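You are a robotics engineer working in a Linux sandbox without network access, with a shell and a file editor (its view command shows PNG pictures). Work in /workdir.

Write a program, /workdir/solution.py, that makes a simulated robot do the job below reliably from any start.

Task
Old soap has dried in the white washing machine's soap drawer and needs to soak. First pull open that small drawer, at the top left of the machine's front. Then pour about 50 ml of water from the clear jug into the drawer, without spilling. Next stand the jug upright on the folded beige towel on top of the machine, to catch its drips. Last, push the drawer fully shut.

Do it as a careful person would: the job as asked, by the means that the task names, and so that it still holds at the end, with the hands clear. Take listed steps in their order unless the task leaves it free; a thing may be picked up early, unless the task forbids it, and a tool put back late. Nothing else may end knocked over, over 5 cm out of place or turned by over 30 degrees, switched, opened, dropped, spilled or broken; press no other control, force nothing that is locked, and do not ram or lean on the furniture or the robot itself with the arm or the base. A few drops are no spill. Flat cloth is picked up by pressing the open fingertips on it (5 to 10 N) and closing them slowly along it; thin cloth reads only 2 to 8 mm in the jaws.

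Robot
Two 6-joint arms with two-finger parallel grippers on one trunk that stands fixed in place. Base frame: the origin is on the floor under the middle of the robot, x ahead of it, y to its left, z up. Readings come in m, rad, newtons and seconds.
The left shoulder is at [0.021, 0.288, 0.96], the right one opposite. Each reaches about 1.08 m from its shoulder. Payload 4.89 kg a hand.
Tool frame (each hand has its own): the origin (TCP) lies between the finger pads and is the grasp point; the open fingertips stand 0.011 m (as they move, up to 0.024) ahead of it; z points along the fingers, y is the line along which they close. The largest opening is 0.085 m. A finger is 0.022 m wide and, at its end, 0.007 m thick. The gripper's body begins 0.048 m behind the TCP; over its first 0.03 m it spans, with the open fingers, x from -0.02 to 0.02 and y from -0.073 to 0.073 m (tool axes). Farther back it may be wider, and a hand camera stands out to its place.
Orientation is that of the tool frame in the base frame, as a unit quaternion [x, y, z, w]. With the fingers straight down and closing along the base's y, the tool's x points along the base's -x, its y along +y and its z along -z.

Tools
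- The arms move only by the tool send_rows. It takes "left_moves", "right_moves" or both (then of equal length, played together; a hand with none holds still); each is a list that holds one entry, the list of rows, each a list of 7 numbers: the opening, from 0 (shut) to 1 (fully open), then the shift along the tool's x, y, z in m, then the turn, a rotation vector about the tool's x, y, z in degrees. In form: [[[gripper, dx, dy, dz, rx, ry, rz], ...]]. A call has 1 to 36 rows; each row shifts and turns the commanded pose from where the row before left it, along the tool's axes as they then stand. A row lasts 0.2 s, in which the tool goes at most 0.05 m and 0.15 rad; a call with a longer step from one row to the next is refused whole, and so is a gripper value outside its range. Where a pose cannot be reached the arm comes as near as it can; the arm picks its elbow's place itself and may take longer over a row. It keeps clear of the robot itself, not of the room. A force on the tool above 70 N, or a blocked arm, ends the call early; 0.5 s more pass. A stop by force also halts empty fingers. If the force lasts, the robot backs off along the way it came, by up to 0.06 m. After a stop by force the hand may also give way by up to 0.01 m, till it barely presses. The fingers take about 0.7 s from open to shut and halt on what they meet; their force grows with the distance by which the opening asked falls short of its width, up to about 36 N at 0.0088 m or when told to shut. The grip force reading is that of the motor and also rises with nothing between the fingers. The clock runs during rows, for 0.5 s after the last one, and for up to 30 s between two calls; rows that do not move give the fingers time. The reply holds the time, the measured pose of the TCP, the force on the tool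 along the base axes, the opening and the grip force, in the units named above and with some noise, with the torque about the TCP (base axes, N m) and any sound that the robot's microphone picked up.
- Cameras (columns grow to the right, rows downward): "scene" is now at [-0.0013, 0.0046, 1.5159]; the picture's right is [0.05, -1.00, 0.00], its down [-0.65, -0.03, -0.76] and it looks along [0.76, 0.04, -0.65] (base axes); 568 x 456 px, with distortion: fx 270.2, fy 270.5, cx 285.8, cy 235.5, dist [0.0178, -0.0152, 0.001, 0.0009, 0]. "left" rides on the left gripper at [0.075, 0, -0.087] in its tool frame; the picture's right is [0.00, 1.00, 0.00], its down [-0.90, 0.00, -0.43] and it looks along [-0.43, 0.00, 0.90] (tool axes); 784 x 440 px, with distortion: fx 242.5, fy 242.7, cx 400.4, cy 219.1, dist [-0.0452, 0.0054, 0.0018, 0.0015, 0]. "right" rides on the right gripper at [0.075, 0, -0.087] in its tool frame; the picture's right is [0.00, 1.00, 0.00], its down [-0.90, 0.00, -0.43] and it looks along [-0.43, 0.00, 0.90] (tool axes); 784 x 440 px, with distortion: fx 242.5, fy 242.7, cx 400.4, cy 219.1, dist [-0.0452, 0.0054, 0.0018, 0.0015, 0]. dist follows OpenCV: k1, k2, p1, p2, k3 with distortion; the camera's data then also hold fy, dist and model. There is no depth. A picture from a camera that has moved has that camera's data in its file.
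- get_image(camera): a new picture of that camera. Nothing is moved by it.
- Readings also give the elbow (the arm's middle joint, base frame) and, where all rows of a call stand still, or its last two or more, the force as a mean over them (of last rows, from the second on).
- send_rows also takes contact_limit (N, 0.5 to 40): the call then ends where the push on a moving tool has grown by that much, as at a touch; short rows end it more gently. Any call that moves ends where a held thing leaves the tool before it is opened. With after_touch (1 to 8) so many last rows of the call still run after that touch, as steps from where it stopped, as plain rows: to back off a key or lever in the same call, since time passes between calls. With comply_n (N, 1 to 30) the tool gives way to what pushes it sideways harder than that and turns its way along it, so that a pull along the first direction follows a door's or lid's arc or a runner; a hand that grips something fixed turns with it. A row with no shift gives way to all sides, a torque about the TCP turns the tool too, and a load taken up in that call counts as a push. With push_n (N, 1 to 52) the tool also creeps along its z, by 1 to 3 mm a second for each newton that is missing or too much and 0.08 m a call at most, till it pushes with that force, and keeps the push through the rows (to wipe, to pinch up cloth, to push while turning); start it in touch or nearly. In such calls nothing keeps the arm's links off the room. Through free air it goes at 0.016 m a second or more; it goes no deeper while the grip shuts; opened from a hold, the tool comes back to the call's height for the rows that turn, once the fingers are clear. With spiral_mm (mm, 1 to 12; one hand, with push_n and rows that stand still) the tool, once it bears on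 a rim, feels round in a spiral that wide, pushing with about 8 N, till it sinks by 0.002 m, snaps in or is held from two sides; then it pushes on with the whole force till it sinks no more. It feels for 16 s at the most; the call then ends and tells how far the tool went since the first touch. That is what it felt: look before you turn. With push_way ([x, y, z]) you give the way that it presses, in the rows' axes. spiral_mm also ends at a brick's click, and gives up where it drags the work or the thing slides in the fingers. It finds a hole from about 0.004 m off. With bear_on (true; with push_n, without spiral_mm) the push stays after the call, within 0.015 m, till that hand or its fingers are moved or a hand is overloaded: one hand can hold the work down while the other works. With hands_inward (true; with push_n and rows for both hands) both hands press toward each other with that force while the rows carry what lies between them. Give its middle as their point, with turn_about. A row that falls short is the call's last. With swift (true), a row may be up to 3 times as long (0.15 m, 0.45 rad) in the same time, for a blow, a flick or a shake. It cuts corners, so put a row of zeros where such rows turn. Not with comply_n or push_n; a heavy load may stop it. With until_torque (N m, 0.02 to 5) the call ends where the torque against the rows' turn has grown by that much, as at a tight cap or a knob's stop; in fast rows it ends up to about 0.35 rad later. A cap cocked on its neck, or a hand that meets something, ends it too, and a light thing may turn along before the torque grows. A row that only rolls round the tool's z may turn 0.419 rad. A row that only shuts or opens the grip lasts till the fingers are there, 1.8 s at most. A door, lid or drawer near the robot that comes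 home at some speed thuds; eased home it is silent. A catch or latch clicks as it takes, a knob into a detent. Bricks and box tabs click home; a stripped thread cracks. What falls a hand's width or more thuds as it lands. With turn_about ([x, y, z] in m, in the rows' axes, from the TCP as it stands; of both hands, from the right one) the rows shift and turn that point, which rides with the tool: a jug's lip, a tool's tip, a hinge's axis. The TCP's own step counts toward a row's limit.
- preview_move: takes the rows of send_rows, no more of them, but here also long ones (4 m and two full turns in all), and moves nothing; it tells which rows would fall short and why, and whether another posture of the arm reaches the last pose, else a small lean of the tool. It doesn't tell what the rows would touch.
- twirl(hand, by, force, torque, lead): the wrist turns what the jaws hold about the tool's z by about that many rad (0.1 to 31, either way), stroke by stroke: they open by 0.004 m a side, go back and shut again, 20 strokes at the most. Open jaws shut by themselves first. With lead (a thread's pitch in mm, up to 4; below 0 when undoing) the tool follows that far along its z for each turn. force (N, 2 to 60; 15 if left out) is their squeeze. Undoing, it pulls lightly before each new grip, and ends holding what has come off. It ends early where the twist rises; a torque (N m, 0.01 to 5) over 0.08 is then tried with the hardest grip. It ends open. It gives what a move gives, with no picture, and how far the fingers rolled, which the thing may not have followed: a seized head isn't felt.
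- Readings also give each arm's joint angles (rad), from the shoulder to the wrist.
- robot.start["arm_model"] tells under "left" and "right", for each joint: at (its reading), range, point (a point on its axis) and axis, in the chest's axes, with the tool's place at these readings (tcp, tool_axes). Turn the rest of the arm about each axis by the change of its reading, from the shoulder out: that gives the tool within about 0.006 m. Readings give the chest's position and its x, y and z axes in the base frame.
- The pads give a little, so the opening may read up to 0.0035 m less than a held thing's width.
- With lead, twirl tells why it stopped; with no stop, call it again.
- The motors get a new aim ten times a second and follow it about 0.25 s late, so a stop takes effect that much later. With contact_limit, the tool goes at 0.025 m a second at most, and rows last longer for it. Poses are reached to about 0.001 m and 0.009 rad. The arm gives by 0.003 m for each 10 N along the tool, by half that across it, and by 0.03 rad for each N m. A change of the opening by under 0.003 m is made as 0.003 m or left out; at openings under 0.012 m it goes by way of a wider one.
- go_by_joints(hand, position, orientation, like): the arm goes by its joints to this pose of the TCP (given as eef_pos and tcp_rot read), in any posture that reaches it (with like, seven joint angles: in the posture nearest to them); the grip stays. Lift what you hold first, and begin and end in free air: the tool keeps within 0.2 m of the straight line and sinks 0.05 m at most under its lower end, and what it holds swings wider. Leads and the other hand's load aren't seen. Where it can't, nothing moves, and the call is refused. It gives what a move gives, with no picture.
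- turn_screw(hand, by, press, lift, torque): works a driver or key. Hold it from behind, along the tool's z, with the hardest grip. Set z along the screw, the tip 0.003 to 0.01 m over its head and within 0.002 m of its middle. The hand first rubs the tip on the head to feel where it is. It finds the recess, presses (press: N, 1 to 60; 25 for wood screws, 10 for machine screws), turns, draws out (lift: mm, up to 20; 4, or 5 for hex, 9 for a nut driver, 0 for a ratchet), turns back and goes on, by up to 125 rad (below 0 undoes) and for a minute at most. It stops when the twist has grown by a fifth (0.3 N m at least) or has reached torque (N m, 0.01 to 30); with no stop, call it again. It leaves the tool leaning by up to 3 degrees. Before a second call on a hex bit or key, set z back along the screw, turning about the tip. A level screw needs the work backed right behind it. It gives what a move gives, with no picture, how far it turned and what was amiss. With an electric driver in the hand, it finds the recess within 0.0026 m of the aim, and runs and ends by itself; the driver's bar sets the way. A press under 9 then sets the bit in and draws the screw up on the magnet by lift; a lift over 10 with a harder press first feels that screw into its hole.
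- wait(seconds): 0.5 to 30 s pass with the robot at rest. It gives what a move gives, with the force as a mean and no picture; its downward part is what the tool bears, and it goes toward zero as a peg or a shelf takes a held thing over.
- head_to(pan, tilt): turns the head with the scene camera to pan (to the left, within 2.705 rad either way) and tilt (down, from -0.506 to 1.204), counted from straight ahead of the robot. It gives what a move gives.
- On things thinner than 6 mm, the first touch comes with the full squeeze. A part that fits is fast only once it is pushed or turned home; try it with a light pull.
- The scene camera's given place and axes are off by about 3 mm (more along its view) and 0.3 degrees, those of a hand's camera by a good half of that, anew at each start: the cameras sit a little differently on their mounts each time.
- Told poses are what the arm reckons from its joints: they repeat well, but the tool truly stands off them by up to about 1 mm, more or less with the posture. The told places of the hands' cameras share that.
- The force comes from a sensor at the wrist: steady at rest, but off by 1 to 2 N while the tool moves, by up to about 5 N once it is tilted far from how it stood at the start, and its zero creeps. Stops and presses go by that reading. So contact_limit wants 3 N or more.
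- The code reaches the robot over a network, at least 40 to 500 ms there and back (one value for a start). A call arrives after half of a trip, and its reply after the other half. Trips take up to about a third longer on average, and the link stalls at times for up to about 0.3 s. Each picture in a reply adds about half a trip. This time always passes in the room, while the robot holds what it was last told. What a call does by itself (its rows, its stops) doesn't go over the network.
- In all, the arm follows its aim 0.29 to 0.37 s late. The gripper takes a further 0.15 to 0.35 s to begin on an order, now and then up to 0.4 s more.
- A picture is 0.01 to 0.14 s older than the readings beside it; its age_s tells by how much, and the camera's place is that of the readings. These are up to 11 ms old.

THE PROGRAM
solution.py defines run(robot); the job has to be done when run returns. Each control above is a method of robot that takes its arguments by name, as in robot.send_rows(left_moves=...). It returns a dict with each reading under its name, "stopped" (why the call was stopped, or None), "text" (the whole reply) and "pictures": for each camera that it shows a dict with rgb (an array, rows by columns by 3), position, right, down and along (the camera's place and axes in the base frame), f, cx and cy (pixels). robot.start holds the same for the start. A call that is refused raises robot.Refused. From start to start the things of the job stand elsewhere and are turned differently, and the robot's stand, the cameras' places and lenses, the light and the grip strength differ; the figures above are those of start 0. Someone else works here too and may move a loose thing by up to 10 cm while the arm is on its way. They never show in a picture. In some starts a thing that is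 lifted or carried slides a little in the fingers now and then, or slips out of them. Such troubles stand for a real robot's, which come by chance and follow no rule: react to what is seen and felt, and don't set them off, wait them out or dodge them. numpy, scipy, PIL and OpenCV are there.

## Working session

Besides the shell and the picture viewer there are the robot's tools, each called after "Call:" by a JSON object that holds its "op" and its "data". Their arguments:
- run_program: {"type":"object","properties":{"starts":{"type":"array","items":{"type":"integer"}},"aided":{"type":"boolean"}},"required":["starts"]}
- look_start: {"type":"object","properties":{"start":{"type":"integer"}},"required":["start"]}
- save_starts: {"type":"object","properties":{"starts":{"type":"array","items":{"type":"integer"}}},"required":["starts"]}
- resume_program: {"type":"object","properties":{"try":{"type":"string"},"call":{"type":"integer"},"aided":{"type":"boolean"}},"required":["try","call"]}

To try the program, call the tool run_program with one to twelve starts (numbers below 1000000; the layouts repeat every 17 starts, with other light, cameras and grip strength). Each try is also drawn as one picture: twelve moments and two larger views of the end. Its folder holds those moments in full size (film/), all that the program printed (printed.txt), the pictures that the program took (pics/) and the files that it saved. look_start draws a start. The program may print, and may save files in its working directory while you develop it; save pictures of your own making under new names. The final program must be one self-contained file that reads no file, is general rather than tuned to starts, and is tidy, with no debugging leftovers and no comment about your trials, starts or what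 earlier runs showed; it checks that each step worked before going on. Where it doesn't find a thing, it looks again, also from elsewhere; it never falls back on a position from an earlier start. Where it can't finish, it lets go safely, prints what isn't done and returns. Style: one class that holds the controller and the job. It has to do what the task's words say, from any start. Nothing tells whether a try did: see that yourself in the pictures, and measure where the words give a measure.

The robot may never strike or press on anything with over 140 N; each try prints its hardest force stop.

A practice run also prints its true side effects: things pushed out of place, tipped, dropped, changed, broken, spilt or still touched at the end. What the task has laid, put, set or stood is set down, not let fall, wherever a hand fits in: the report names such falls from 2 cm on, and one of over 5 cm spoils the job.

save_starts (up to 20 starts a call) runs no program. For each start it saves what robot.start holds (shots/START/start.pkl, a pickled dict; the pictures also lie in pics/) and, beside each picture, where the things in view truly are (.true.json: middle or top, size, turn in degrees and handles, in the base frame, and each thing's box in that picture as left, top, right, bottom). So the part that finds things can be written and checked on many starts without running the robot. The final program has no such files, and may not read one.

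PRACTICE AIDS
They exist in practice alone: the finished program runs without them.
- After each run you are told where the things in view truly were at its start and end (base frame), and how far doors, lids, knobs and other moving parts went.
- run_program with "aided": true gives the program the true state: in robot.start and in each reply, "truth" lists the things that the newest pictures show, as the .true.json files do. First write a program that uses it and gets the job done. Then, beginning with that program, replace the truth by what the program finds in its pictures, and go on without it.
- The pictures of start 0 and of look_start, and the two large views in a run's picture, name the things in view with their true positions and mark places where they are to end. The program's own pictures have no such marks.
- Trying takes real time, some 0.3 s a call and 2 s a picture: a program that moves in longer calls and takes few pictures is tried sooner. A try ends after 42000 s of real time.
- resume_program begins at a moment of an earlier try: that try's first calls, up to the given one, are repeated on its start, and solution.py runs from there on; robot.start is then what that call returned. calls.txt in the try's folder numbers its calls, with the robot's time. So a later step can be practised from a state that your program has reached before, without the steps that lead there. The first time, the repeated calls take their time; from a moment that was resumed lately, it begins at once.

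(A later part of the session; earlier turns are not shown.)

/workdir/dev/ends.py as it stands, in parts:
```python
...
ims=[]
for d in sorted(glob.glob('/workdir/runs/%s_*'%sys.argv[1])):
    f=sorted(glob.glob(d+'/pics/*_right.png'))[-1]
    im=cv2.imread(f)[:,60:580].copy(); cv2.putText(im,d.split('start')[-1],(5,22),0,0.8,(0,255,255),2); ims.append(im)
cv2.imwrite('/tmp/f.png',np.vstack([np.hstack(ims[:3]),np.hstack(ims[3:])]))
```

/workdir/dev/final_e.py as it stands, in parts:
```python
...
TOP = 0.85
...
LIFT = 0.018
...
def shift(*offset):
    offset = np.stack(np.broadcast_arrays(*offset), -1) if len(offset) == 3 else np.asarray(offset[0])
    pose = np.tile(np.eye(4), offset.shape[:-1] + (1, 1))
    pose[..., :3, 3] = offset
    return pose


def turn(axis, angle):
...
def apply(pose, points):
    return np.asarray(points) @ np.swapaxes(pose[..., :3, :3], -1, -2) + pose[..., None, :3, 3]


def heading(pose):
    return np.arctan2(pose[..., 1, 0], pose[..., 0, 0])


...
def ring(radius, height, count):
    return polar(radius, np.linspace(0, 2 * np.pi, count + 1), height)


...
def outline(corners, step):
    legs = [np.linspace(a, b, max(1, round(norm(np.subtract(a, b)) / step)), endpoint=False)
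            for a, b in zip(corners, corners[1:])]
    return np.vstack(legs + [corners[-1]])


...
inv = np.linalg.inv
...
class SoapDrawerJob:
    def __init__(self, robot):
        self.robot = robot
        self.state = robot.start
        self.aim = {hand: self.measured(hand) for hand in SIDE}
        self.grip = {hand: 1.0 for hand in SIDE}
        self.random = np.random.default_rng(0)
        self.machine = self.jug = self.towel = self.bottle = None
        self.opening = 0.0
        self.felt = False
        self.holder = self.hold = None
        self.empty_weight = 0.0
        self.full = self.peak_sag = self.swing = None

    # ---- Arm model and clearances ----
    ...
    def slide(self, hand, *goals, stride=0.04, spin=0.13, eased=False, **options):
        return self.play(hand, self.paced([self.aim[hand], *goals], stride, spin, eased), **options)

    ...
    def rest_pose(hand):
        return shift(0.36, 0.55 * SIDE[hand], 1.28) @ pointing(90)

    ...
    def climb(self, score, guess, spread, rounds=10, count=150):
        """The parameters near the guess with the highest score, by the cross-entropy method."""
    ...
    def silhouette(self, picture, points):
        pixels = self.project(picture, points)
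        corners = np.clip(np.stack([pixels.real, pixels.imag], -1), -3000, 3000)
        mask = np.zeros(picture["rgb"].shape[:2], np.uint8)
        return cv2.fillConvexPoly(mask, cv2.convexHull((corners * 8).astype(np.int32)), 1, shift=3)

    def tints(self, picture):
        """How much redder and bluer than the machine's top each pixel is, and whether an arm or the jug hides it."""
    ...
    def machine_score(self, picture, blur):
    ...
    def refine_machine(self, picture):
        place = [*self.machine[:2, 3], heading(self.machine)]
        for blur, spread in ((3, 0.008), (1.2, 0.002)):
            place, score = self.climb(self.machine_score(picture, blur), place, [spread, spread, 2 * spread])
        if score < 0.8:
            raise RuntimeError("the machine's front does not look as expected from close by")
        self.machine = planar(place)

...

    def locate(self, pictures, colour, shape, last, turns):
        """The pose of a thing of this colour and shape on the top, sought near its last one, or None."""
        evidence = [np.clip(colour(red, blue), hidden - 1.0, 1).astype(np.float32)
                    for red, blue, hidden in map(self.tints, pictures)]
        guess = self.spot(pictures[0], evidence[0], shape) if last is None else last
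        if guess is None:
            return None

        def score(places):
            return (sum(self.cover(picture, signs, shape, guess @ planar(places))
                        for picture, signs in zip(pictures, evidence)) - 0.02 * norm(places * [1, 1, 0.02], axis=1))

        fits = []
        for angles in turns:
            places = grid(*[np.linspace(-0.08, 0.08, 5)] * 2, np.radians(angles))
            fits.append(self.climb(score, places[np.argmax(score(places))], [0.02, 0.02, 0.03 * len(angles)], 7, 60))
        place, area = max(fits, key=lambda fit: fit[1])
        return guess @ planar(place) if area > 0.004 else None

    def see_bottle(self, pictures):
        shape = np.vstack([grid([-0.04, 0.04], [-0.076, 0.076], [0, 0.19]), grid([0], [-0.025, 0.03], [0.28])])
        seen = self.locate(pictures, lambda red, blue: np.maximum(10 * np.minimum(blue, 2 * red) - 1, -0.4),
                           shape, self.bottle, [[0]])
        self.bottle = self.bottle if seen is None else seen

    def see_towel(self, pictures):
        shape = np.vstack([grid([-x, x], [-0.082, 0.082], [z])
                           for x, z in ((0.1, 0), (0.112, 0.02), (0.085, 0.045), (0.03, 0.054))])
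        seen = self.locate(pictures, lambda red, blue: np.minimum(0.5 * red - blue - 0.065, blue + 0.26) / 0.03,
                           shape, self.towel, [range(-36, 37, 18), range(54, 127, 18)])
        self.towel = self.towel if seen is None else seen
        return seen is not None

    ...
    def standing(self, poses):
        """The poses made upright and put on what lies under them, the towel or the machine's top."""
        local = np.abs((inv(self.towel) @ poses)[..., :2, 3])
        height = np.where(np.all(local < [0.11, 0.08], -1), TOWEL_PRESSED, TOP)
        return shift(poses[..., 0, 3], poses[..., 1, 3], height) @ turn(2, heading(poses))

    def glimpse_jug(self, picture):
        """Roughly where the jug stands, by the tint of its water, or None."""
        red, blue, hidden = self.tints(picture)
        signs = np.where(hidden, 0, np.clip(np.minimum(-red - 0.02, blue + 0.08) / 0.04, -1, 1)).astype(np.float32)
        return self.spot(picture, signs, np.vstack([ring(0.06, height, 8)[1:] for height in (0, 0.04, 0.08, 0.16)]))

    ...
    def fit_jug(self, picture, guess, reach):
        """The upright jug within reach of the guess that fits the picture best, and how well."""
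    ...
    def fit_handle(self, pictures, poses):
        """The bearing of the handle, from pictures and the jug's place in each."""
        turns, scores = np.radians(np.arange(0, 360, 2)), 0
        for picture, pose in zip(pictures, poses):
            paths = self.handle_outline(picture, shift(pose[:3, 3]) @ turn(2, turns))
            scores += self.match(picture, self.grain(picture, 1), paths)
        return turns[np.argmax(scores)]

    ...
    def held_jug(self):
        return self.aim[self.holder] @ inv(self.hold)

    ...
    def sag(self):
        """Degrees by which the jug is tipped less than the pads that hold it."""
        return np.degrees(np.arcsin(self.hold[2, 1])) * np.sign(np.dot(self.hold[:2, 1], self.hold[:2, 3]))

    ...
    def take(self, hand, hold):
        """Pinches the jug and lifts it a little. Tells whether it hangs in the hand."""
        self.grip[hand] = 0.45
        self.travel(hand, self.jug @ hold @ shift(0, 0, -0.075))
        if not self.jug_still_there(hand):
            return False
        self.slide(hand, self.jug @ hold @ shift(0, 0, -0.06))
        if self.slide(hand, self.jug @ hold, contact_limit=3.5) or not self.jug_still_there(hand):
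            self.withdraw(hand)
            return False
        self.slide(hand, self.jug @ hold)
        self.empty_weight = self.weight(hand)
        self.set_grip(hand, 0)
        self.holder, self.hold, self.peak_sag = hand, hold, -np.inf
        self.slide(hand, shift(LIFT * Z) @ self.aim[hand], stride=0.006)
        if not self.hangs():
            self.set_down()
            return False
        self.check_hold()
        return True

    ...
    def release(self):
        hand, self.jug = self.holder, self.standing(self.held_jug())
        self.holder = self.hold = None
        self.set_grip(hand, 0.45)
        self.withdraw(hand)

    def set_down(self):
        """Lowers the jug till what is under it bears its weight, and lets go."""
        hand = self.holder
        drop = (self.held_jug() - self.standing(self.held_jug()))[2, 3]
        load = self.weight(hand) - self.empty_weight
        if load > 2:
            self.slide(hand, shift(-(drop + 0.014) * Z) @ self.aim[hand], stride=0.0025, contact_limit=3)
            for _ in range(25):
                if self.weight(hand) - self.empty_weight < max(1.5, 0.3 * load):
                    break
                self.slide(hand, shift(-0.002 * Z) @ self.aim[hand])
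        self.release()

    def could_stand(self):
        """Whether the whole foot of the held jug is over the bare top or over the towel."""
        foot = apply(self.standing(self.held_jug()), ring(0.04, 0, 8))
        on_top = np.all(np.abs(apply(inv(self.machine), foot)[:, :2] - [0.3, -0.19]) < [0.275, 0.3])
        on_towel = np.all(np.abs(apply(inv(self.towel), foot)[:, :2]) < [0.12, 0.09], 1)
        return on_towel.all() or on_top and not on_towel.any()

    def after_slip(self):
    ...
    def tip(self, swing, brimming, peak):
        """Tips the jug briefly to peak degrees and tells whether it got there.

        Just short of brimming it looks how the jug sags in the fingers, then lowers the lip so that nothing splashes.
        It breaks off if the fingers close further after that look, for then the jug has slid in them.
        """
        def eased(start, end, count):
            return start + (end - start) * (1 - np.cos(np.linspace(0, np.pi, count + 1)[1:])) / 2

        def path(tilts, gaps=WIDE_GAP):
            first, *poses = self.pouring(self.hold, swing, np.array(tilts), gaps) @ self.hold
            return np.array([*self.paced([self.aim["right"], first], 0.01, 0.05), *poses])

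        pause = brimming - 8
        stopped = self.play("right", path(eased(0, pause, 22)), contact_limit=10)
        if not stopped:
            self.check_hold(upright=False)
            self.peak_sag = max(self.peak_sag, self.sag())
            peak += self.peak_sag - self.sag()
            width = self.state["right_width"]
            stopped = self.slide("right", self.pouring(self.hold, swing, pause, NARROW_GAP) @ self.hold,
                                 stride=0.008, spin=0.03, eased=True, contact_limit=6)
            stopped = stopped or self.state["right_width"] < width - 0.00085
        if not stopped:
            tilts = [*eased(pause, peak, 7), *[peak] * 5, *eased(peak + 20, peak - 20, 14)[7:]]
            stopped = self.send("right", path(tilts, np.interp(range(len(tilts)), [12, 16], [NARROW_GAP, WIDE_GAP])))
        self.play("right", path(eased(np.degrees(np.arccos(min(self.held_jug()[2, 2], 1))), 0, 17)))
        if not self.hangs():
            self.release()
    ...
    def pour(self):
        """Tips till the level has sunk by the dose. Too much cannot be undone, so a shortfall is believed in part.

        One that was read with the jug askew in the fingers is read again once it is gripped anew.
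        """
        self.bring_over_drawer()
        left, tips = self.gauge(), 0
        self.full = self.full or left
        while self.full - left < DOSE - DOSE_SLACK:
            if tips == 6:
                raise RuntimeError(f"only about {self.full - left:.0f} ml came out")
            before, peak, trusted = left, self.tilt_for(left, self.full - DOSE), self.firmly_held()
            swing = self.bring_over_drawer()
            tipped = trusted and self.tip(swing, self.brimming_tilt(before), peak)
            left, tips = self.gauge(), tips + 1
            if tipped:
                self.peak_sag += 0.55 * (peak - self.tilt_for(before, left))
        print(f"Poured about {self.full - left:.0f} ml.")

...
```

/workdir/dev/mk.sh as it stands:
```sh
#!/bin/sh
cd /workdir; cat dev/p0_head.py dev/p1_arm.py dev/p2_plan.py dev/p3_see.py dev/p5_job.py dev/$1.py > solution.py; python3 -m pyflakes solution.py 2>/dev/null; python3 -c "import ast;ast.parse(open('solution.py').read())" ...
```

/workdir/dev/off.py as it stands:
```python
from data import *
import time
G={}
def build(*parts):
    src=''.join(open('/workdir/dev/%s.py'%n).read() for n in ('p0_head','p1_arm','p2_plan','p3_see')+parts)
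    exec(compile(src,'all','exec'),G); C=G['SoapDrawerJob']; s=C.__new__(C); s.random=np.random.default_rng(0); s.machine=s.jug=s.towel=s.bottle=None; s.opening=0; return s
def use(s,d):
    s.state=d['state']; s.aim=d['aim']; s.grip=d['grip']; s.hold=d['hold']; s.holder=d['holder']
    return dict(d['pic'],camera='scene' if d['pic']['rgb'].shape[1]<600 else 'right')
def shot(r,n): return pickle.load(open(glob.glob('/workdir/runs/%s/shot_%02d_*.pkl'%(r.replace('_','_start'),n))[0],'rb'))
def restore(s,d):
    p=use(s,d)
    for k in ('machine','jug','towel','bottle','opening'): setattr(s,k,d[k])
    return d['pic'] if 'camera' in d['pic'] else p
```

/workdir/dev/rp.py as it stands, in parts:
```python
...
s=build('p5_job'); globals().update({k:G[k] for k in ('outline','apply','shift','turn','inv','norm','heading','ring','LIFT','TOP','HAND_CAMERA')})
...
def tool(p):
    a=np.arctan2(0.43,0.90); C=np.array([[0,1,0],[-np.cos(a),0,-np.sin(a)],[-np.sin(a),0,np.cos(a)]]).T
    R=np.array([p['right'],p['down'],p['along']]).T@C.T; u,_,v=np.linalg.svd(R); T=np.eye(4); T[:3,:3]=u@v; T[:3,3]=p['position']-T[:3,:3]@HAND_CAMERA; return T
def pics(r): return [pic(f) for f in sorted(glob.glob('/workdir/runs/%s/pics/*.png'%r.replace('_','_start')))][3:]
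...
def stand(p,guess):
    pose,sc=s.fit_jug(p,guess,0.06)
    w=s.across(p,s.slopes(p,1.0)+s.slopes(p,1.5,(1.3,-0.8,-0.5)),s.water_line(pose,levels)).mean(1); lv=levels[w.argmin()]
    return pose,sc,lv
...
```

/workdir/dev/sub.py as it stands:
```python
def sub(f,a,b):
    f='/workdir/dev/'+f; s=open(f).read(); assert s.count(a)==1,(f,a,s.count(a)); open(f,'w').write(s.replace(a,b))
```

```bash
cd /workdir; for s in 96 82 81; do echo "== $s"; awk '{printf "%s%s ", ($4=="get_image"?"P":($4=="wait"?"w":"m")), int($2)}' runs/031_start$s/calls.txt | cut -c100-; echo; done; ls runs/031_start96/pics | grep png | sed 's/.png//;s/_right/r/;s/_scene/s/;s/_left/l/' | tr '\n' ' '
python3 - <<'EOF'
import cv2,numpy as np,glob
ims=[]
for f in sorted(glob.glob('runs/031_start96/pics/*.png'))[12:54]:
    im=cv2.imread(f); im=im[:400,130:630] if im.shape[1]>600 else im[60:340,130:480]
    im=cv2.resize(im,(228,182),interpolation=cv2.INTER_AREA); cv2.putText(im,f.split('/')[-1][:5],(3,14),0,0.5,(0,255,255),2); ims.append(im)
cv2.imwrite('/tmp/f.png',np.vstack([np.hstack(ims[i:i+7]) for i in range(0,42,7)]))
EOF
```

```text
== 96
P53 m55 P56 m58 P58 m61 P61 m63 m66 P66 m68 w69 m72 m73 w74 P75 m80 m85 m90 w91 P91 w93 P94 w96 P96 w98 P99 m103 m106 m110 P110 m113 m118 m122 w123 w124 P125 w127 P127 w130 P130 m135 m139 m144 m148 m152 w154 P154 P155 w157 m159 w161 m162 w163 m166 m168 m169 P170 m172 P173 m177 P177 m181 P181 m184 P184 m186 P187 m188 m191 P191 m193 w194 m197 m199 w200 w201 m205 m206 m209 P209 m212 P212 m215 P215 m216 m219 P220 m221 w222 m225 m227 w228 P228 m231 w233 P233 P234 m239 m243 w244 P244 P246 m251 w252 P252 P253 m257 m260 w261 P262 P263 m268 m272 m277 m282 m286 m291 w292 P292 w294 m297 w298 m299 w300 m301 w303 m306 m307 m310 P310 m313 P313 m318 P318 m323 P324 m326 P327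 m329 P329 m331 m334 P334 m336 w337 m339 m341 w342 P342 m347 w348 m350 m352 m354 P354 m357 P357 m363 P363 m368 P368 m371 P371 m374 P374 m376 m379 P379 m380 w382 m384 m386 w387 P387 m393 m398 m402 m407 m412 w413 P413 P415 m418 m422 w423 P423 P424 m428 m432 w433 P433 P434 m438 m441 w442 P442 P443 m448 m453 m457 m461 m465 m470 m475 w476 P476 w478 m480 w481 m482 w484 m485 w486 m487 w488 m491 m493 m496 P496 m499 P499 m504 P505 m509 P510 m512 P513 m515 P515 m517 m520 P520 m522 w523 m526 m527 w528 P529 m532 w533 m536 m538 m540 P540 m543 P544 m547 m550 P550 m555 P555 m558 P559 m563 P563 m564 m567 P568 m569 w570 m573 m574 w576 w577 m579 m581 m583 P584 m587 P587 m591 P591 m592 m596 P596 m597 w599 m601 m603 w604 P604 m609 m613 m618 m621 m626 m630 w631 P632 P633 m636 w637 P637 P639 m640 w642 P642 P643 w645 m649 w650 m651 w653 m654 w655 m656 w657 m658 w660 m661 w662 m663 w664 m665 w666 m667 w669 m670 w671 m672 w673 m674 w676 m677 w678 m679 w680 m681 w682 m683 w685 m686 w687 m688 w689 m690 w692 m693 w694 m695 w696 m697 w698 m699 w701 m702 w703 m704 w705 m706 m709 m710 m713 P713 m716 P716 m721 P721 m724 P724 m729 P729 m733 P734 m736 P736 m740 P741 

== 82
 m61 P61 m64 P64 m67 P68 m71 P71 m73 m76 P77 m78 w80 m82 m84 w86 P86 m90 m94 m98 w100 P100 w103 P103 w105 P106 w108 P109 m113 m117 m121 P121 m124 m129 m134 w135 w137 P137 w140 P140 w143 P143 m146 w147 P148 m152 m156 m160 P160 m163 m168 m173 w174 w176 P176 w178 P179 w181 P182 m187 m191 m195 m199 m204 w205 P206 P207 w209 m212 w213 m215 w216 m217 w219 m221 m223 m225 P226 m229 P229 m235 P235 m239 m242 m244 m249 m254 m257 m259 m261 m263 P263 m267 m270 

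== 81
m53 P53 m56 P56 m59 P59 m61 P62 m63 m67 P67 m70 w71 m73 m75 w76 P76 m81 m86 w87 P87 w89 P90 w92 P92 w94 P94 m98 m102 m106 P106 m108 m113 m117 w118 w120 P120 w122 P122 w124 P124 m127 w128 P128 m133 m136 m140 P140 m143 m148 m152 w153 w154 P155 w157 P157 w159 P159 w161 P161 m166 m170 m174 m179 m183 w184 P184 P185 w187 m190 w191 m192 w193 m194 w195 m198 m200 m202 P202 m205 P205 m210 P210 m214 m217 m219 m223 m227 m231 m232 m234 m236 P236 m239 m242 

000l 000r 000s 005s 006s 009r 011r 025r 035r 037r 040r 043r 046r 054r 061r 063r 066r 068r 074r 082r 084r 086r 096r 097s 107r 109r 112s 114r 116r 119r 122r 134r 136r 138r 141r 148r 151r 153s 157r 158s 161r 162s 166r 167s 176r 188r 191r 193s 195r 197r 199r 202r 209r 216r 218r 220s 222r 224r 226r 229r 236r 244r 245s 249r 250s 254r 255s 259r 260s 270r 284r 286r 288s 290r 292r 294r 297r 303r 310r 312r 315s 317r 319r 321r 324r 335r 337r 339r 342r 348r 357r 358s 361r 362s 365r 366s 423r 426s 428r 430r 432s 434r 436r 438s 
```

View /tmp/f.png

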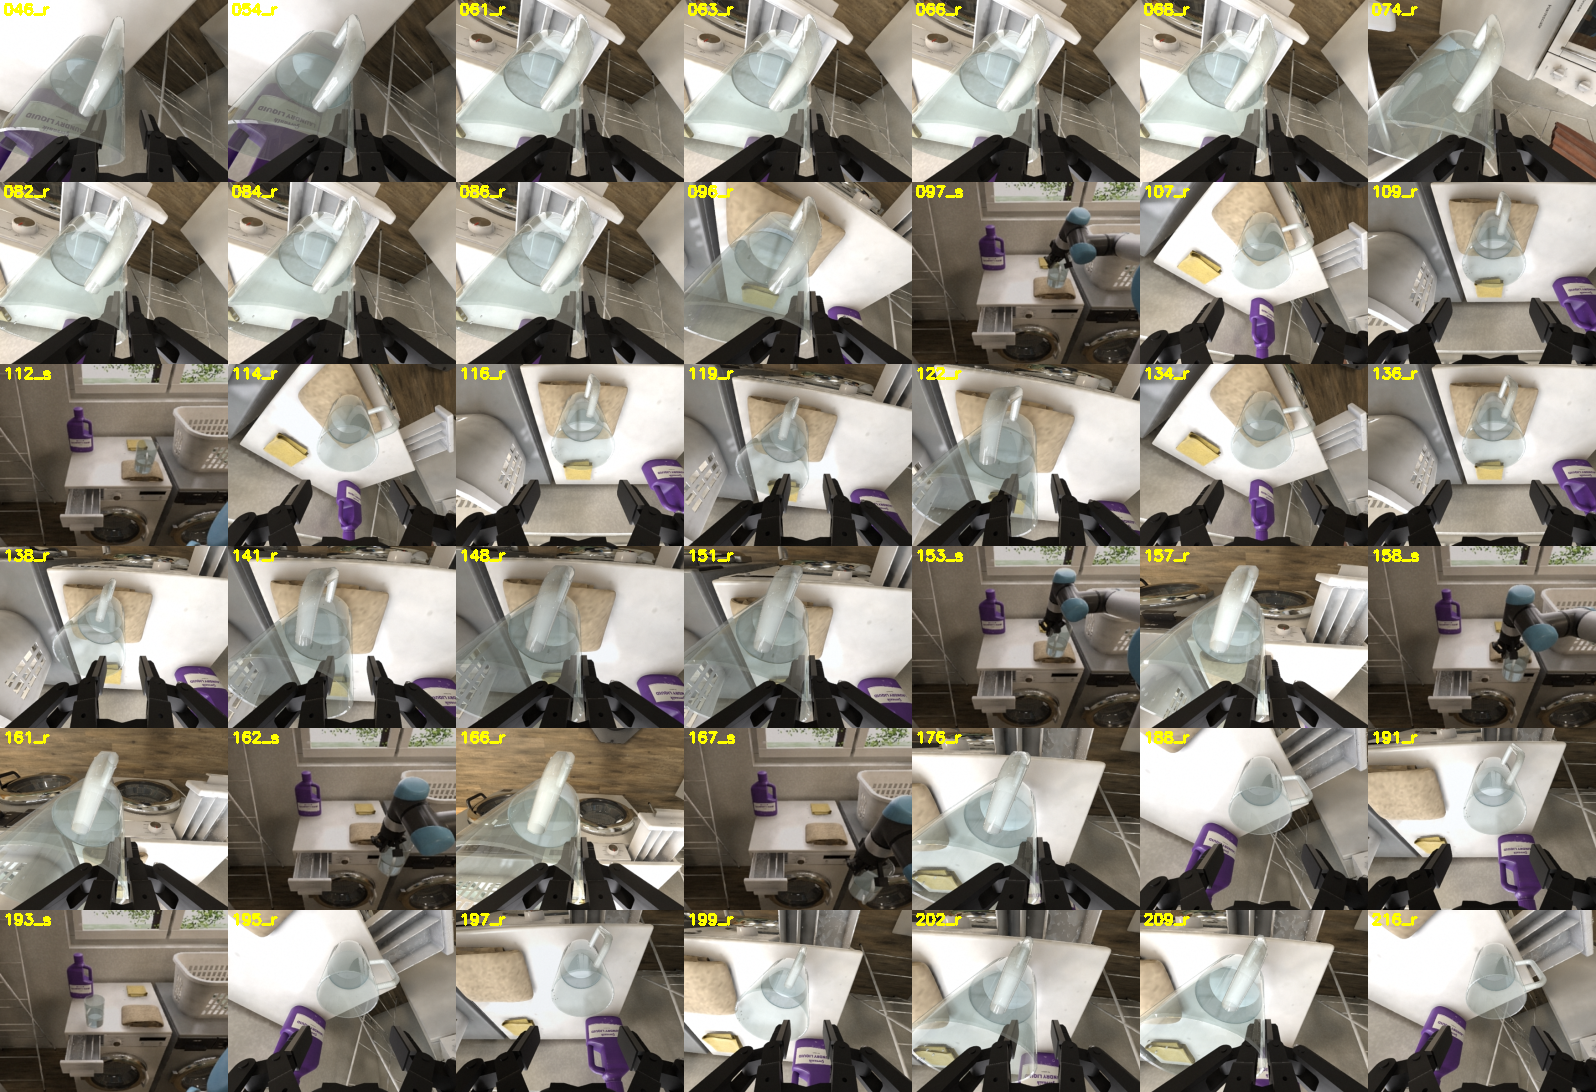

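View /workdir/runs/031_start96/film.png

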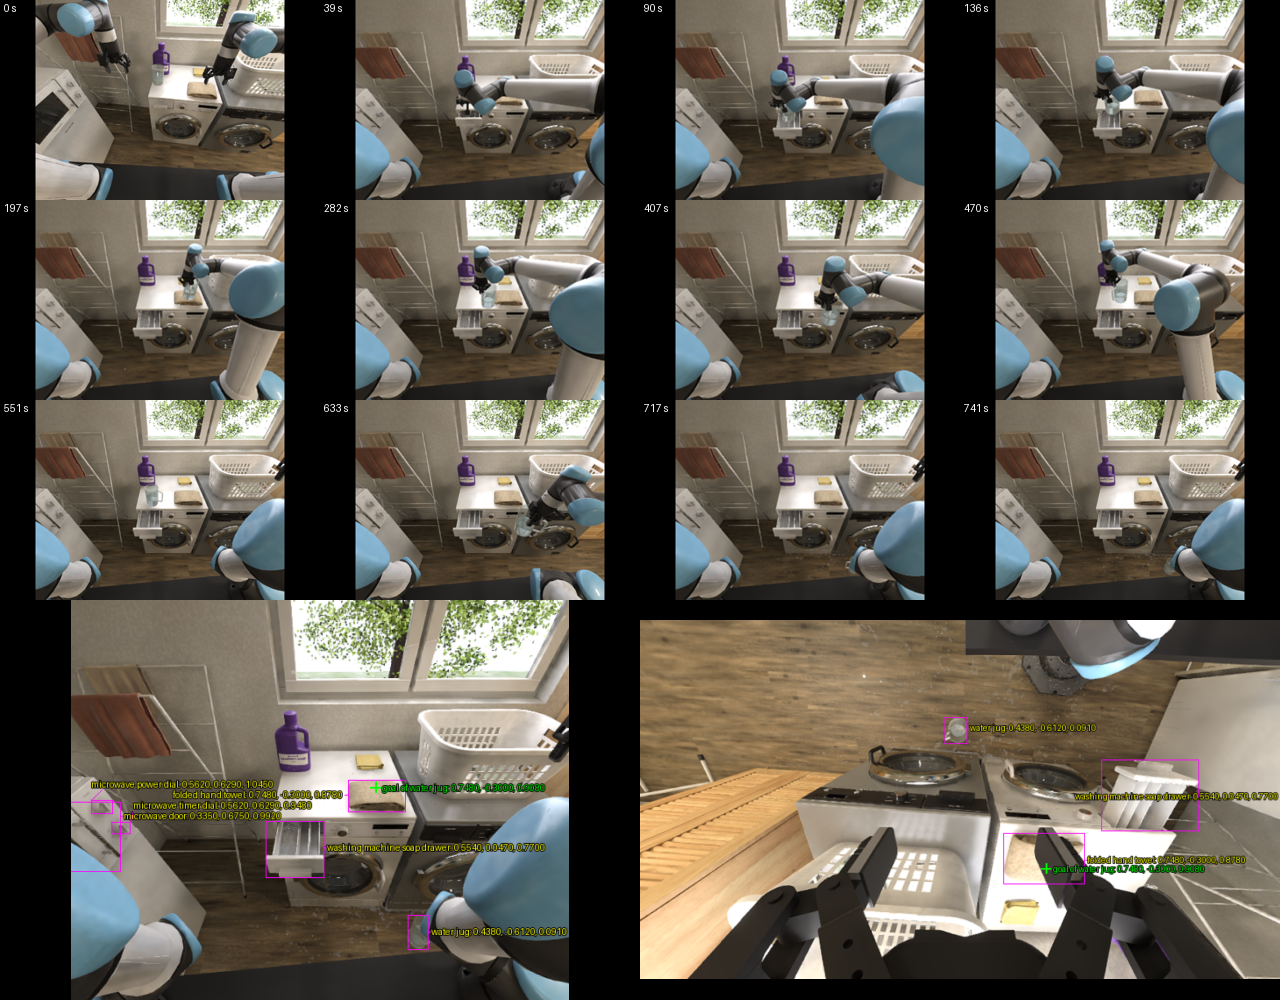

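```bash
cd /workdir/dev; export OMP_NUM_THREADS=1; cat > tw1.py <<'EOF'
from rp import *
planar,grid=G['planar'],G['grid']
P=pics('031_96'); N={p['n']:p for p in P}; R=[p for p in P if p['camera']=='right']
places = grid(np.arange(0.4, 0.95, 0.02), np.arange(-0.3, 0.45, 0.02), np.radians(np.arange(-21, 22, 3)))
g=places[np.argmax(s.machine_score(P[0],3)(places))]; s.machine=planar(s.climb(s.machine_score(P[0],1.5),g,[0.012,0.012,0.03])[0])
s.aim={h:s.rest_pose(h) for h in ('left','right')}; s.grip={'right':1,'left':1}; s.holder=None; ims=[]
col=lambda red, blue: np.minimum(0.5 * red - blue - 0.065, blue + 0.26) / 0.03
def see(ps):
    r=s.see_towel(ps); print([p['n'] for p in ps],r,s.towel[:2,3]-[0.748,-0.3],np.degrees(heading(s.towel)).round())
    for p in ps:
        red,blue,hid=s.tints(p); e=np.clip(col(red,blue),hid-1.0,1); im=(0.5*p['rgb']+127*np.dstack([np.maximum(e,0),hid*0.6,0*e])).astype(np.uint8)
        im=im[:400,130:630] if im.shape[1]>600 else im[60:340,130:480]; ims.append(cv2.resize(im,(400,320)))
s.jug=s.glimpse_jug(N[6]); see([N[6]]); s.refine_machine(R[0])
pose,sc,lv=stand(N[46],shift(0.834,0.076,TOP)); s.holder='right'; s.hold=inv(shift(0,0,LIFT)@s.standing(pose)@turn(2,np.pi))@tool(N[54]); s.grip['right']=0
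s.aim['right']=tool(N[96]); see([N[96],N[97]])
s.jug=s.standing(s.held_jug()); print('jug',s.jug[:3,3]); s.holder=None; s.aim['right']=s.rest_pose('right'); see([N[112]])
pose,sc,lv=stand(N[141],s.jug); s.holder='right'; s.hold=inv(shift(0,0,LIFT)@shift(pose[:3,3])@turn(2,np.pi))@tool(N[148])
for a,b in ((151,153),(157,158)):
    s.aim['right']=tool(N[a]); see([N[a],N[b]])
cv2.imwrite('/tmp/z.png',np.vstack([np.hstack(ims[:4]),np.hstack(ims[4:8])])[...,::-1])
EOF
(python3 tw1.py > /tmp/a.txt 2>&1 & python3 rp6.py "{'031_82':((0.74,0.142),(0.805,-0.083),(0.825,-0.07))}" 031_82 > /tmp/b.txt 2>&1; wait); cat /tmp/a.txt /tmp/b.txt; cd ..; for r in 013 019 029 030 031; do stat -c '%y' runs/${r}_*/film.png | cut -c12-16 | sort | tr '\n' ' '; stat -c '%y' runs/${r}_*/pics/000_left.png | cut -c12-16 | sort | tr '\n' ' '; echo; done
```

```text
[6] True [-0.0275 -0.0006] 83.0
[96, 97] True [-0.0319 -0.0014] 73.0
jug [ 0.7247 -0.3012  0.894 ]
[112] True [-0.066   0.0065] 82.0
[151, 153] True [-0.2219  0.0113] 78.0
[157, 158] True [-0.3234 -0.035 ] 123.0
== 031_82
 before ['520(0.74)', '516(0.84)']
  55 0.58 518 ml lean  23.5 sag -1.09 z 136.3 r 49.7 
  62 0.60 512 ml lean  23.2 sag -0.89 z 136.2 r 50.0 
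  64 0.60 512 ml lean  23.2 sag -0.88 z 136.2 r 50.0 
  67 0.60 512 ml lean  23.1 sag -0.87 z 136.2 r 50.0 
  69 0.60 512 ml lean  23.1 sag -0.77 z 136.3 r 49.8 
  75 0.66 pause  lean  21.5 sag  1.17 z 136.6 r 50.5 
  83 0.60 481 ml lean  20.6 sag -0.90 z 138.0 r 50.4 
  85 0.61 481 ml lean  20.6 sag -0.96 z 137.9 r 50.3 
  87 0.61 481 ml lean  20.6 sag -0.96 z 137.9 r 50.3 
  91 0.60 480 ml lean  20.5 sag -0.77 z 138.0 r 50.4 
  96 0.67 pause  lean  20.6 sag -0.39 z 138.4 r 50.5 
  103 0.57 436 ml lean  20.6 sag -0.83 z 138.3 r 50.4 
  106 0.55 436 ml lean  20.5 sag -0.86 z 138.2 r 50.4 
  108 0.55 436 ml lean  20.5 sag -0.88 z 138.2 r 50.3 
  117 0.72 435 ml lean  20.6 sag -0.57 z 138.6 r 50.1 
 after ['444(0.73)', '447(0.70)']
00:00 00:00 00:00 00:00 00:00 00:00 00:00 00:00 00:00 00:00 00:00 00:00 00:00 00:00 00:00 00:00 00:00 00:00 00:00 00:00 00:00 00:00 00:00 00:00 
00:00 00:00 00:00 00:00 00:00 00:00 00:00 00:00 00:00 00:00 00:00 00:00 00:00 00:00 00:00 00:00 00:00 
00:00 00:00 00:00 00:00 00:00 00:00 00:00 00:00 00:00 00:00 00:00 00:00 
00:00 00:00 00:00 00:00 00:00 00:00 00:00 00:00 00:00 00:00 00:00 00:00 
00:00 00:00 00:00 00:00 00:00 00:00 00:00 00:00 00:00 00:00 00:00 00:00 
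```

View /tmp/z.png

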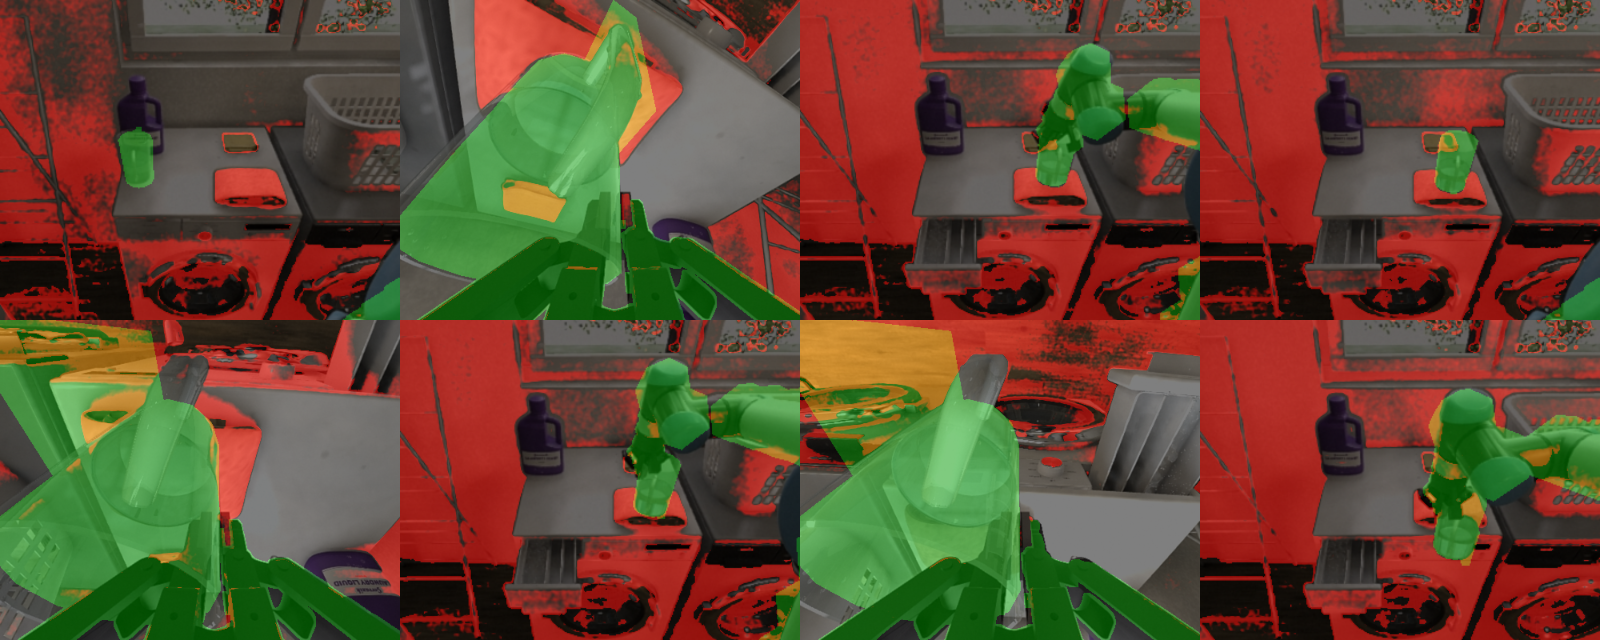

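```bash
cd /workdir/dev && diff <(cat p0_head.py p1_arm.py p2_plan.py p3_see.py p5_job.py tail.py) final_e.py && cat > e33.py <<'EOF'
from sub import sub
sub('p0_head.py', '        self.full = self.peak_sag = self.swing = None\n', '        self.full = self.swing = None\n        self.extra_tilt = self.last_sag = 0.0\n')
sub('p3_see.py', '''    def locate(self, pictures, colour, shape, last, turns):
        """The pose of a thing of this colour and shape on the top, sought near its last one, or None."""
        evidence = [np.clip(colour(red, blue), hidden - 1.0, 1).astype(np.float32)
                    for red, blue, hidden in map(self.tints, pictures)]
''', '''    def over_top(self, points):
        return np.all(np.abs(apply(inv(self.machine), points)[:, :2] - [0.3, -0.19]) < [0.275, 0.3])

    def evidence(self, picture, colour, height):
        """How much each pixel speaks for a thing of this colour that rises this high over the top's outline."""
        red, blue, hidden = self.tints(picture)
        within = self.silhouette(picture, apply(self.machine, grid([0.03, 0.57], [-0.485, 0.105], [TOP, TOP + height])))
        return np.clip(colour(red, blue), hidden - 1.0, within).astype(np.float32)

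    def locate(self, pictures, colour, height, shape, last, turns):
        """The pose of a thing of this colour and shape on the top, sought near its last one, or None."""
        evidence = [self.evidence(picture, colour, height) for picture in pictures]
''')
sub('p3_see.py', '''        return guess @ planar(place) if area > 0.004 else None
''', '''        pose = guess @ planar(place)
        return pose if area > 0.004 and self.over_top(apply(pose, ring(0.04, 0, 8))) else None
''')
sub('p3_see.py', '''                           shape, self.bottle, [[0]])''', '''                           0.3, shape, self.bottle, [[0]])''')
sub('p3_see.py', '''    def see_towel(self, pictures):
''', '''    def see_towel(self, pictures):
        """In warm light the floor and the walls look beige too, so only what shows against the top counts."""
''')
sub('p3_see.py', '''                           shape, self.towel, [range''', '''                           0, shape, self.towel, [range''')
sub('p5_job.py', '''        on_top = np.all(np.abs(apply(inv(self.machine), foot)[:, :2] - [0.3, -0.19]) < [0.275, 0.3])
''', '')
sub('p5_job.py', '''        return on_towel.all() or on_top and not on_towel.any()
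''', '''        return self.over_top(foot) and (on_towel.all() or not on_towel.any())
''')
sub('p5_job.py', '''        hand = self.holder
        drop = (self''', '''        hand, above = self.holder, self.aim[self.holder]
        drop = (self''')
sub('p5_job.py', '''                self.slide(hand, shift(-0.002 * Z) @ self.aim[hand])
        self.release()
''', '''                self.slide(hand, shift(-0.002 * Z) @ self.aim[hand])
            else:
                self.slide(hand, above, stride=0.006)
                raise RuntimeError("nothing bears the jug where it was to stand")
        self.release()
''')
sub('p5_job.py', '''        self.holder, self.hold, self.peak_sag = hand, hold, -np.inf
''', '''        self.holder, self.hold, self.extra_tilt = hand, hold, 0.0
''')
sub('p5_job.py', '''        It breaks off if the fingers close further after that look, for then the jug has slid in them.
''', '''        The extra tilt that a shortfall called for holds only as far as the jug sags as it did then.
        It breaks off if the fingers close further after that look, for then the jug has slid in them.
''')
sub('p5_job.py', '''            self.peak_sag = max(self.peak_sag, self.sag())
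            peak += self.peak_sag - self.sag()
            width = self.state["right_width"]
''', '''            self.extra_tilt = max(self.extra_tilt - abs(self.sag() - self.last_sag), 0.0)
            self.last_sag, width = self.sag(), self.state["right_width"]
            peak += self.extra_tilt
''')
sub('p5_job.py', '''                self.peak_sag += 0.55''', '''                self.extra_tilt += 0.55''')
EOF
python3 e33.py && cd /workdir && dev/mk.sh tail && grep -n peak_sag solution.py; awk 'length>120' solution.py; cd dev
cat > tw2.py <<'EOF'
from rp import *
planar,grid=G['planar'],G['grid']
T={0:(0.75,-0.25),1:(0.786,-0.084),2:(0.793,-0.41),3:(0.78,-0.229),4:(0.752,-0.302),5:(0.803,-0.239),6:(0.813,-0.14),7:(0.758,-0.212),8:(0.793,-0.217),9:(0.829,-0.175),10:(0.778,-0.237),11:(0.748,-0.3),12:(0.907,-0.181),13:(0.815,-0.165),14:(0.805,-0.083),15:(0.75,-0.169),16:(0.81,-0.144)}
places = grid(np.arange(0.4, 0.95, 0.02), np.arange(-0.3, 0.45, 0.02), np.radians(np.arange(-21, 22, 3)))
runs=sorted(d.split('/')[-1].replace('start','') for r in ('024','027','028','029','030','031') for d in glob.glob('/workdir/runs/%s_*'%r))[::-1]
for run in runs[int(sys.argv[1])::2]:
    P=pics(run); t=np.array(T[int(run[4:])%17]); S=[i for i,p in enumerate(P) if p['camera']=='scene']; R=[p for p in P if p['camera']=='right']
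    g=places[np.argmax(s.machine_score(P[0],3)(places))]; s.machine=planar(s.climb(s.machine_score(P[0],1.5),g,[0.012,0.012,0.03])[0])
    s.aim={h:s.rest_pose(h) for h in ('left','right')}; s.grip={'right':1,'left':1}; s.holder=s.jug=s.towel=s.bottle=None; o=[]
    def see(ps):
        r=s.see_towel(ps); o.append('%s(%3.0f,%3.0f)'%('' if r else 'MISS',*(1e3*(s.towel[:2,3]-t))))
    s.jug=s.glimpse_jug(P[1]); s.see_bottle([P[1]]); see([P[1]]); s.refine_machine(R[0])
    b=None if s.bottle is None else (inv(s.machine)@s.bottle)[:2,3].round(2)
    h,e=(S[2],S[3]) if run=='031_96' else S[-2:]
    pose,sc=s.fit_jug(P[e-1],shift(*t,TOP),0.04); jug=shift(s.standing(pose)[:3,3])@turn(2,s.fit_handle([P[e-1]],[pose]))
    s.holder='right'; s.grip['right']=0; s.aim['right']=tool(P[h-1]); s.hold=inv(shift(0,0,0.029)@jug)@s.aim['right']; see([P[h-1],P[h]])
    s.holder=None; s.jug=jug; s.grip['right']=1; s.aim['right']=s.rest_pose('right'); see([P[e]])
    print(run,*o,'jug on towel',(1e3*(inv(s.towel)@jug)[:2,3]).round(),'bottle',b,flush=True)
EOF
export OMP_NUM_THREADS=1; (timeout 400 python3 tw2.py 0 > /tmp/a.txt 2>&1 & timeout 400 python3 tw2.py 1 > /tmp/b.txt 2>&1; wait); sort /tmp/a.txt /tmp/b.txt
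```

```text
 1205  6990 61323 solution.py
024_52 (-19, -3) (-13, -3) (-19, -6) jug on towel [19. -1.] bottle [0.41 0.02]
024_53 (  0,  3) ( -3,  3) ( -1,  5) jug on towel [ 1. -3.] bottle [ 0.41 -0.06]
024_54 ( -4,  4) ( -3, -0) ( -9,  3) jug on towel [ 5. -1.] bottle [ 0.4  -0.11]
024_55 (-11,  5) ( -7, -2) (-10, -1) jug on towel [-1.  2.] bottle [ 0.39 -0.09]
024_56 ( -4, -6) ( -5, -5) ( -7, -5) jug on towel [ 6. -3.] bottle [ 0.4  -0.17]
024_57 ( -3, -6) (-15,  0) ( -7, -5) jug on towel [-2. -1.] bottle [0.43 0.02]
027_58 ( -8,  4) ( -6,  5) ( -8,  5) jug on towel [-6.  1.] bottle [ 0.39 -0.11]
027_59 ( -6, -2) ( -7, -2) ( -5, -3) jug on towel [-1. -0.] bottle [ 0.4  -0.12]
027_60 (  2, -7) ( -4, -4) ( -8, -5) jug on towel [7. 1.] bottle [0.43 0.03]
027_61 ( -7, -1) ( -6, -1) ( -7, -1) jug on towel [1. 4.] bottle [ 0.39 -0.08]
027_62 (  3, -1) ( -7,  1) ( -0,  0) jug on towel [-2. -7.] bottle [0.43 0.05]
027_63 (-28, -4) (-24, -1) (-26,  0) jug on towel [-16.  -2.] bottle [ 0.38 -0.1 ]
028_64 (  4,  2) (  1,  2) (  1,  2) jug on towel [-1. -0.] bottle [ 0.4  -0.14]
028_65 (-16, -0) (-19, -3) (-21, -0) jug on towel [2. 0.] bottle [0.4  0.05]
028_66 ( -0, -2) ( -1, -2) ( -6, -1) jug on towel [-2.  2.] bottle [ 0.4  -0.11]
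028_67 ( -1, -3) (-12, -6) ( -7, -6) jug on towel [-1. -5.] bottle [0.44 0.04]
028_68 (  3, -3) ( -4, -1) ( -3, -2) jug on towel [-0. -3.] bottle [ 0.41 -0.02]
028_79 ( -3,  1) ( -2,  0) ( -2,  1) jug on towel [-0.  2.] bottle [0.41 0.04]
029_69 (-14,  4) (-10, -3) (-12, -3) jug on towel [4. 5.] bottle [0.42 0.02]
029_70 ( -9,  4) (-13,  3) (-11,  6) jug on towel [ 0. -2.] bottle [ 0.4  -0.07]
029_71 ( -1,  6) ( -4,  1) ( -5,  5) jug on towel [-2. -5.] bottle [ 0.4  -0.11]
029_72 (-15,  4) (-10,  0) (-14,  1) jug on towel [-1.  6.] bottle [ 0.39 -0.1 ]
029_73 (  3, -1) ( -3, -1) ( -1,  1) jug on towel [12.  0.] bottle [ 0.41 -0.17]
029_74 (-11, -9) (-17, -5) (-13, -8) jug on towel [-1. -9.] bottle [0.41 0.01]
030_75 ( -7,  1) ( -5,  3) ( -5,  2) jug on towel [-1.  4.] bottle [ 0.39 -0.1 ]
030_76 ( -4, -4) (-12, -1) ( -5, -4) jug on towel [-2. -1.] bottle [ 0.41 -0.12]
030_77 ( -8, -7) (-12, -3) (-16, -5) jug on towel [ 4. -1.] bottle [0.43 0.03]
030_78 (  8, -5) ( -4, -0) (  7, -5) jug on towel [-2. 13.] bottle [ 0.4  -0.08]
030_80 ( -5, 10) ( -5,  6) ( -5,  9) jug on towel [-2.  1.] bottle [ 0.41 -0.1 ]
030_83 ( -0, -2) ( -5, -2) ( -7, -0) jug on towel [3. 4.] bottle [ 0.41 -0.11]
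031_81 ( -2, -5) ( -6, -1) ( -5, -4) jug on towel [-3. -3.] bottle [ 0.39 -0.15]
031_82 (  4, -0) (  3, -1) (  1,  0) jug on towel [-2. -2.] bottle [0.42 0.05]
031_84 (  1, -4) ( -4,  1) ( -1,  0) jug on towel [-5.  4.] bottle [0.42 0.04]
031_85 (  0,  2) ( -5, -1) ( -5,  3) jug on towel [ 4. -3.] bottle [ 0.39 -0.01]
031_86 (-19, -7) (-13, -6) (-18,-11) jug on towel [-3.  9.] bottle [0.41 0.01]
031_96 (-25, -2) (-29, -2) (-30,  1) jug on towel [-2. -2.] bottle [0.4  0.04]
```

```bash
cd /workdir && diff <(cd dev; cat p0_head.py p1_arm.py p2_plan.py p3_see.py p5_job.py tail.py) solution.py && cp solution.py dev/final_f.py && python3 -c "import solution" && ls runs | tail -2 && diff dev/final_e.py solution.py | grep '^>'
```

```text
031_start86
031_start96
>         self.full = self.swing = None
>         self.extra_tilt = self.last_sag = 0.0
>     def over_top(self, points):
>         return np.all(np.abs(apply(inv(self.machine), points)[:, :2] - [0.3, -0.19]) < [0.275, 0.3])
> 
>     def evidence(self, picture, colour, height):
>         """How much each pixel speaks for a thing of this colour that rises this high over the top's outline."""
>         red, blue, hidden = self.tints(picture)
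>         within = self.silhouette(picture, apply(self.machine, grid([0.03, 0.57], [-0.485, 0.105], [TOP, TOP + height])))
>         return np.clip(colour(red, blue), hidden - 1.0, within).astype(np.float32)
> 
>     def locate(self, pictures, colour, height, shape, last, turns):
>         evidence = [self.evidence(picture, colour, height) for picture in pictures]
>         pose = guess @ planar(place)
>         return pose if area > 0.004 and self.over_top(apply(pose, ring(0.04, 0, 8))) else None
>                            0.3, shape, self.bottle, [[0]])
>         """In warm light the floor and the walls look beige too, so only what shows against the top counts."""
>                            0, shape, self.towel, [range(-36, 37, 18), range(54, 127, 18)])
>         self.holder, self.hold, self.extra_tilt = hand, hold, 0.0
>         hand, above = self.holder, self.aim[self.holder]
>             else:
>                 self.slide(hand, above, stride=0.006)
>                 raise RuntimeError("nothing bears the jug where it was to stand")
>         return self.over_top(foot) and (on_towel.all() or not on_towel.any())
>         The extra tilt that a shortfall called for holds only as far as the jug sags as it did then.
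>             self.extra_tilt = max(self.extra_tilt - abs(self.sag() - self.last_sag), 0.0)
>             self.last_sag, width = self.sag(), self.state["right_width"]
>             peak += self.extra_tilt
>                 self.extra_tilt += 0.55 * (peak - self.tilt_for(before, left))
```

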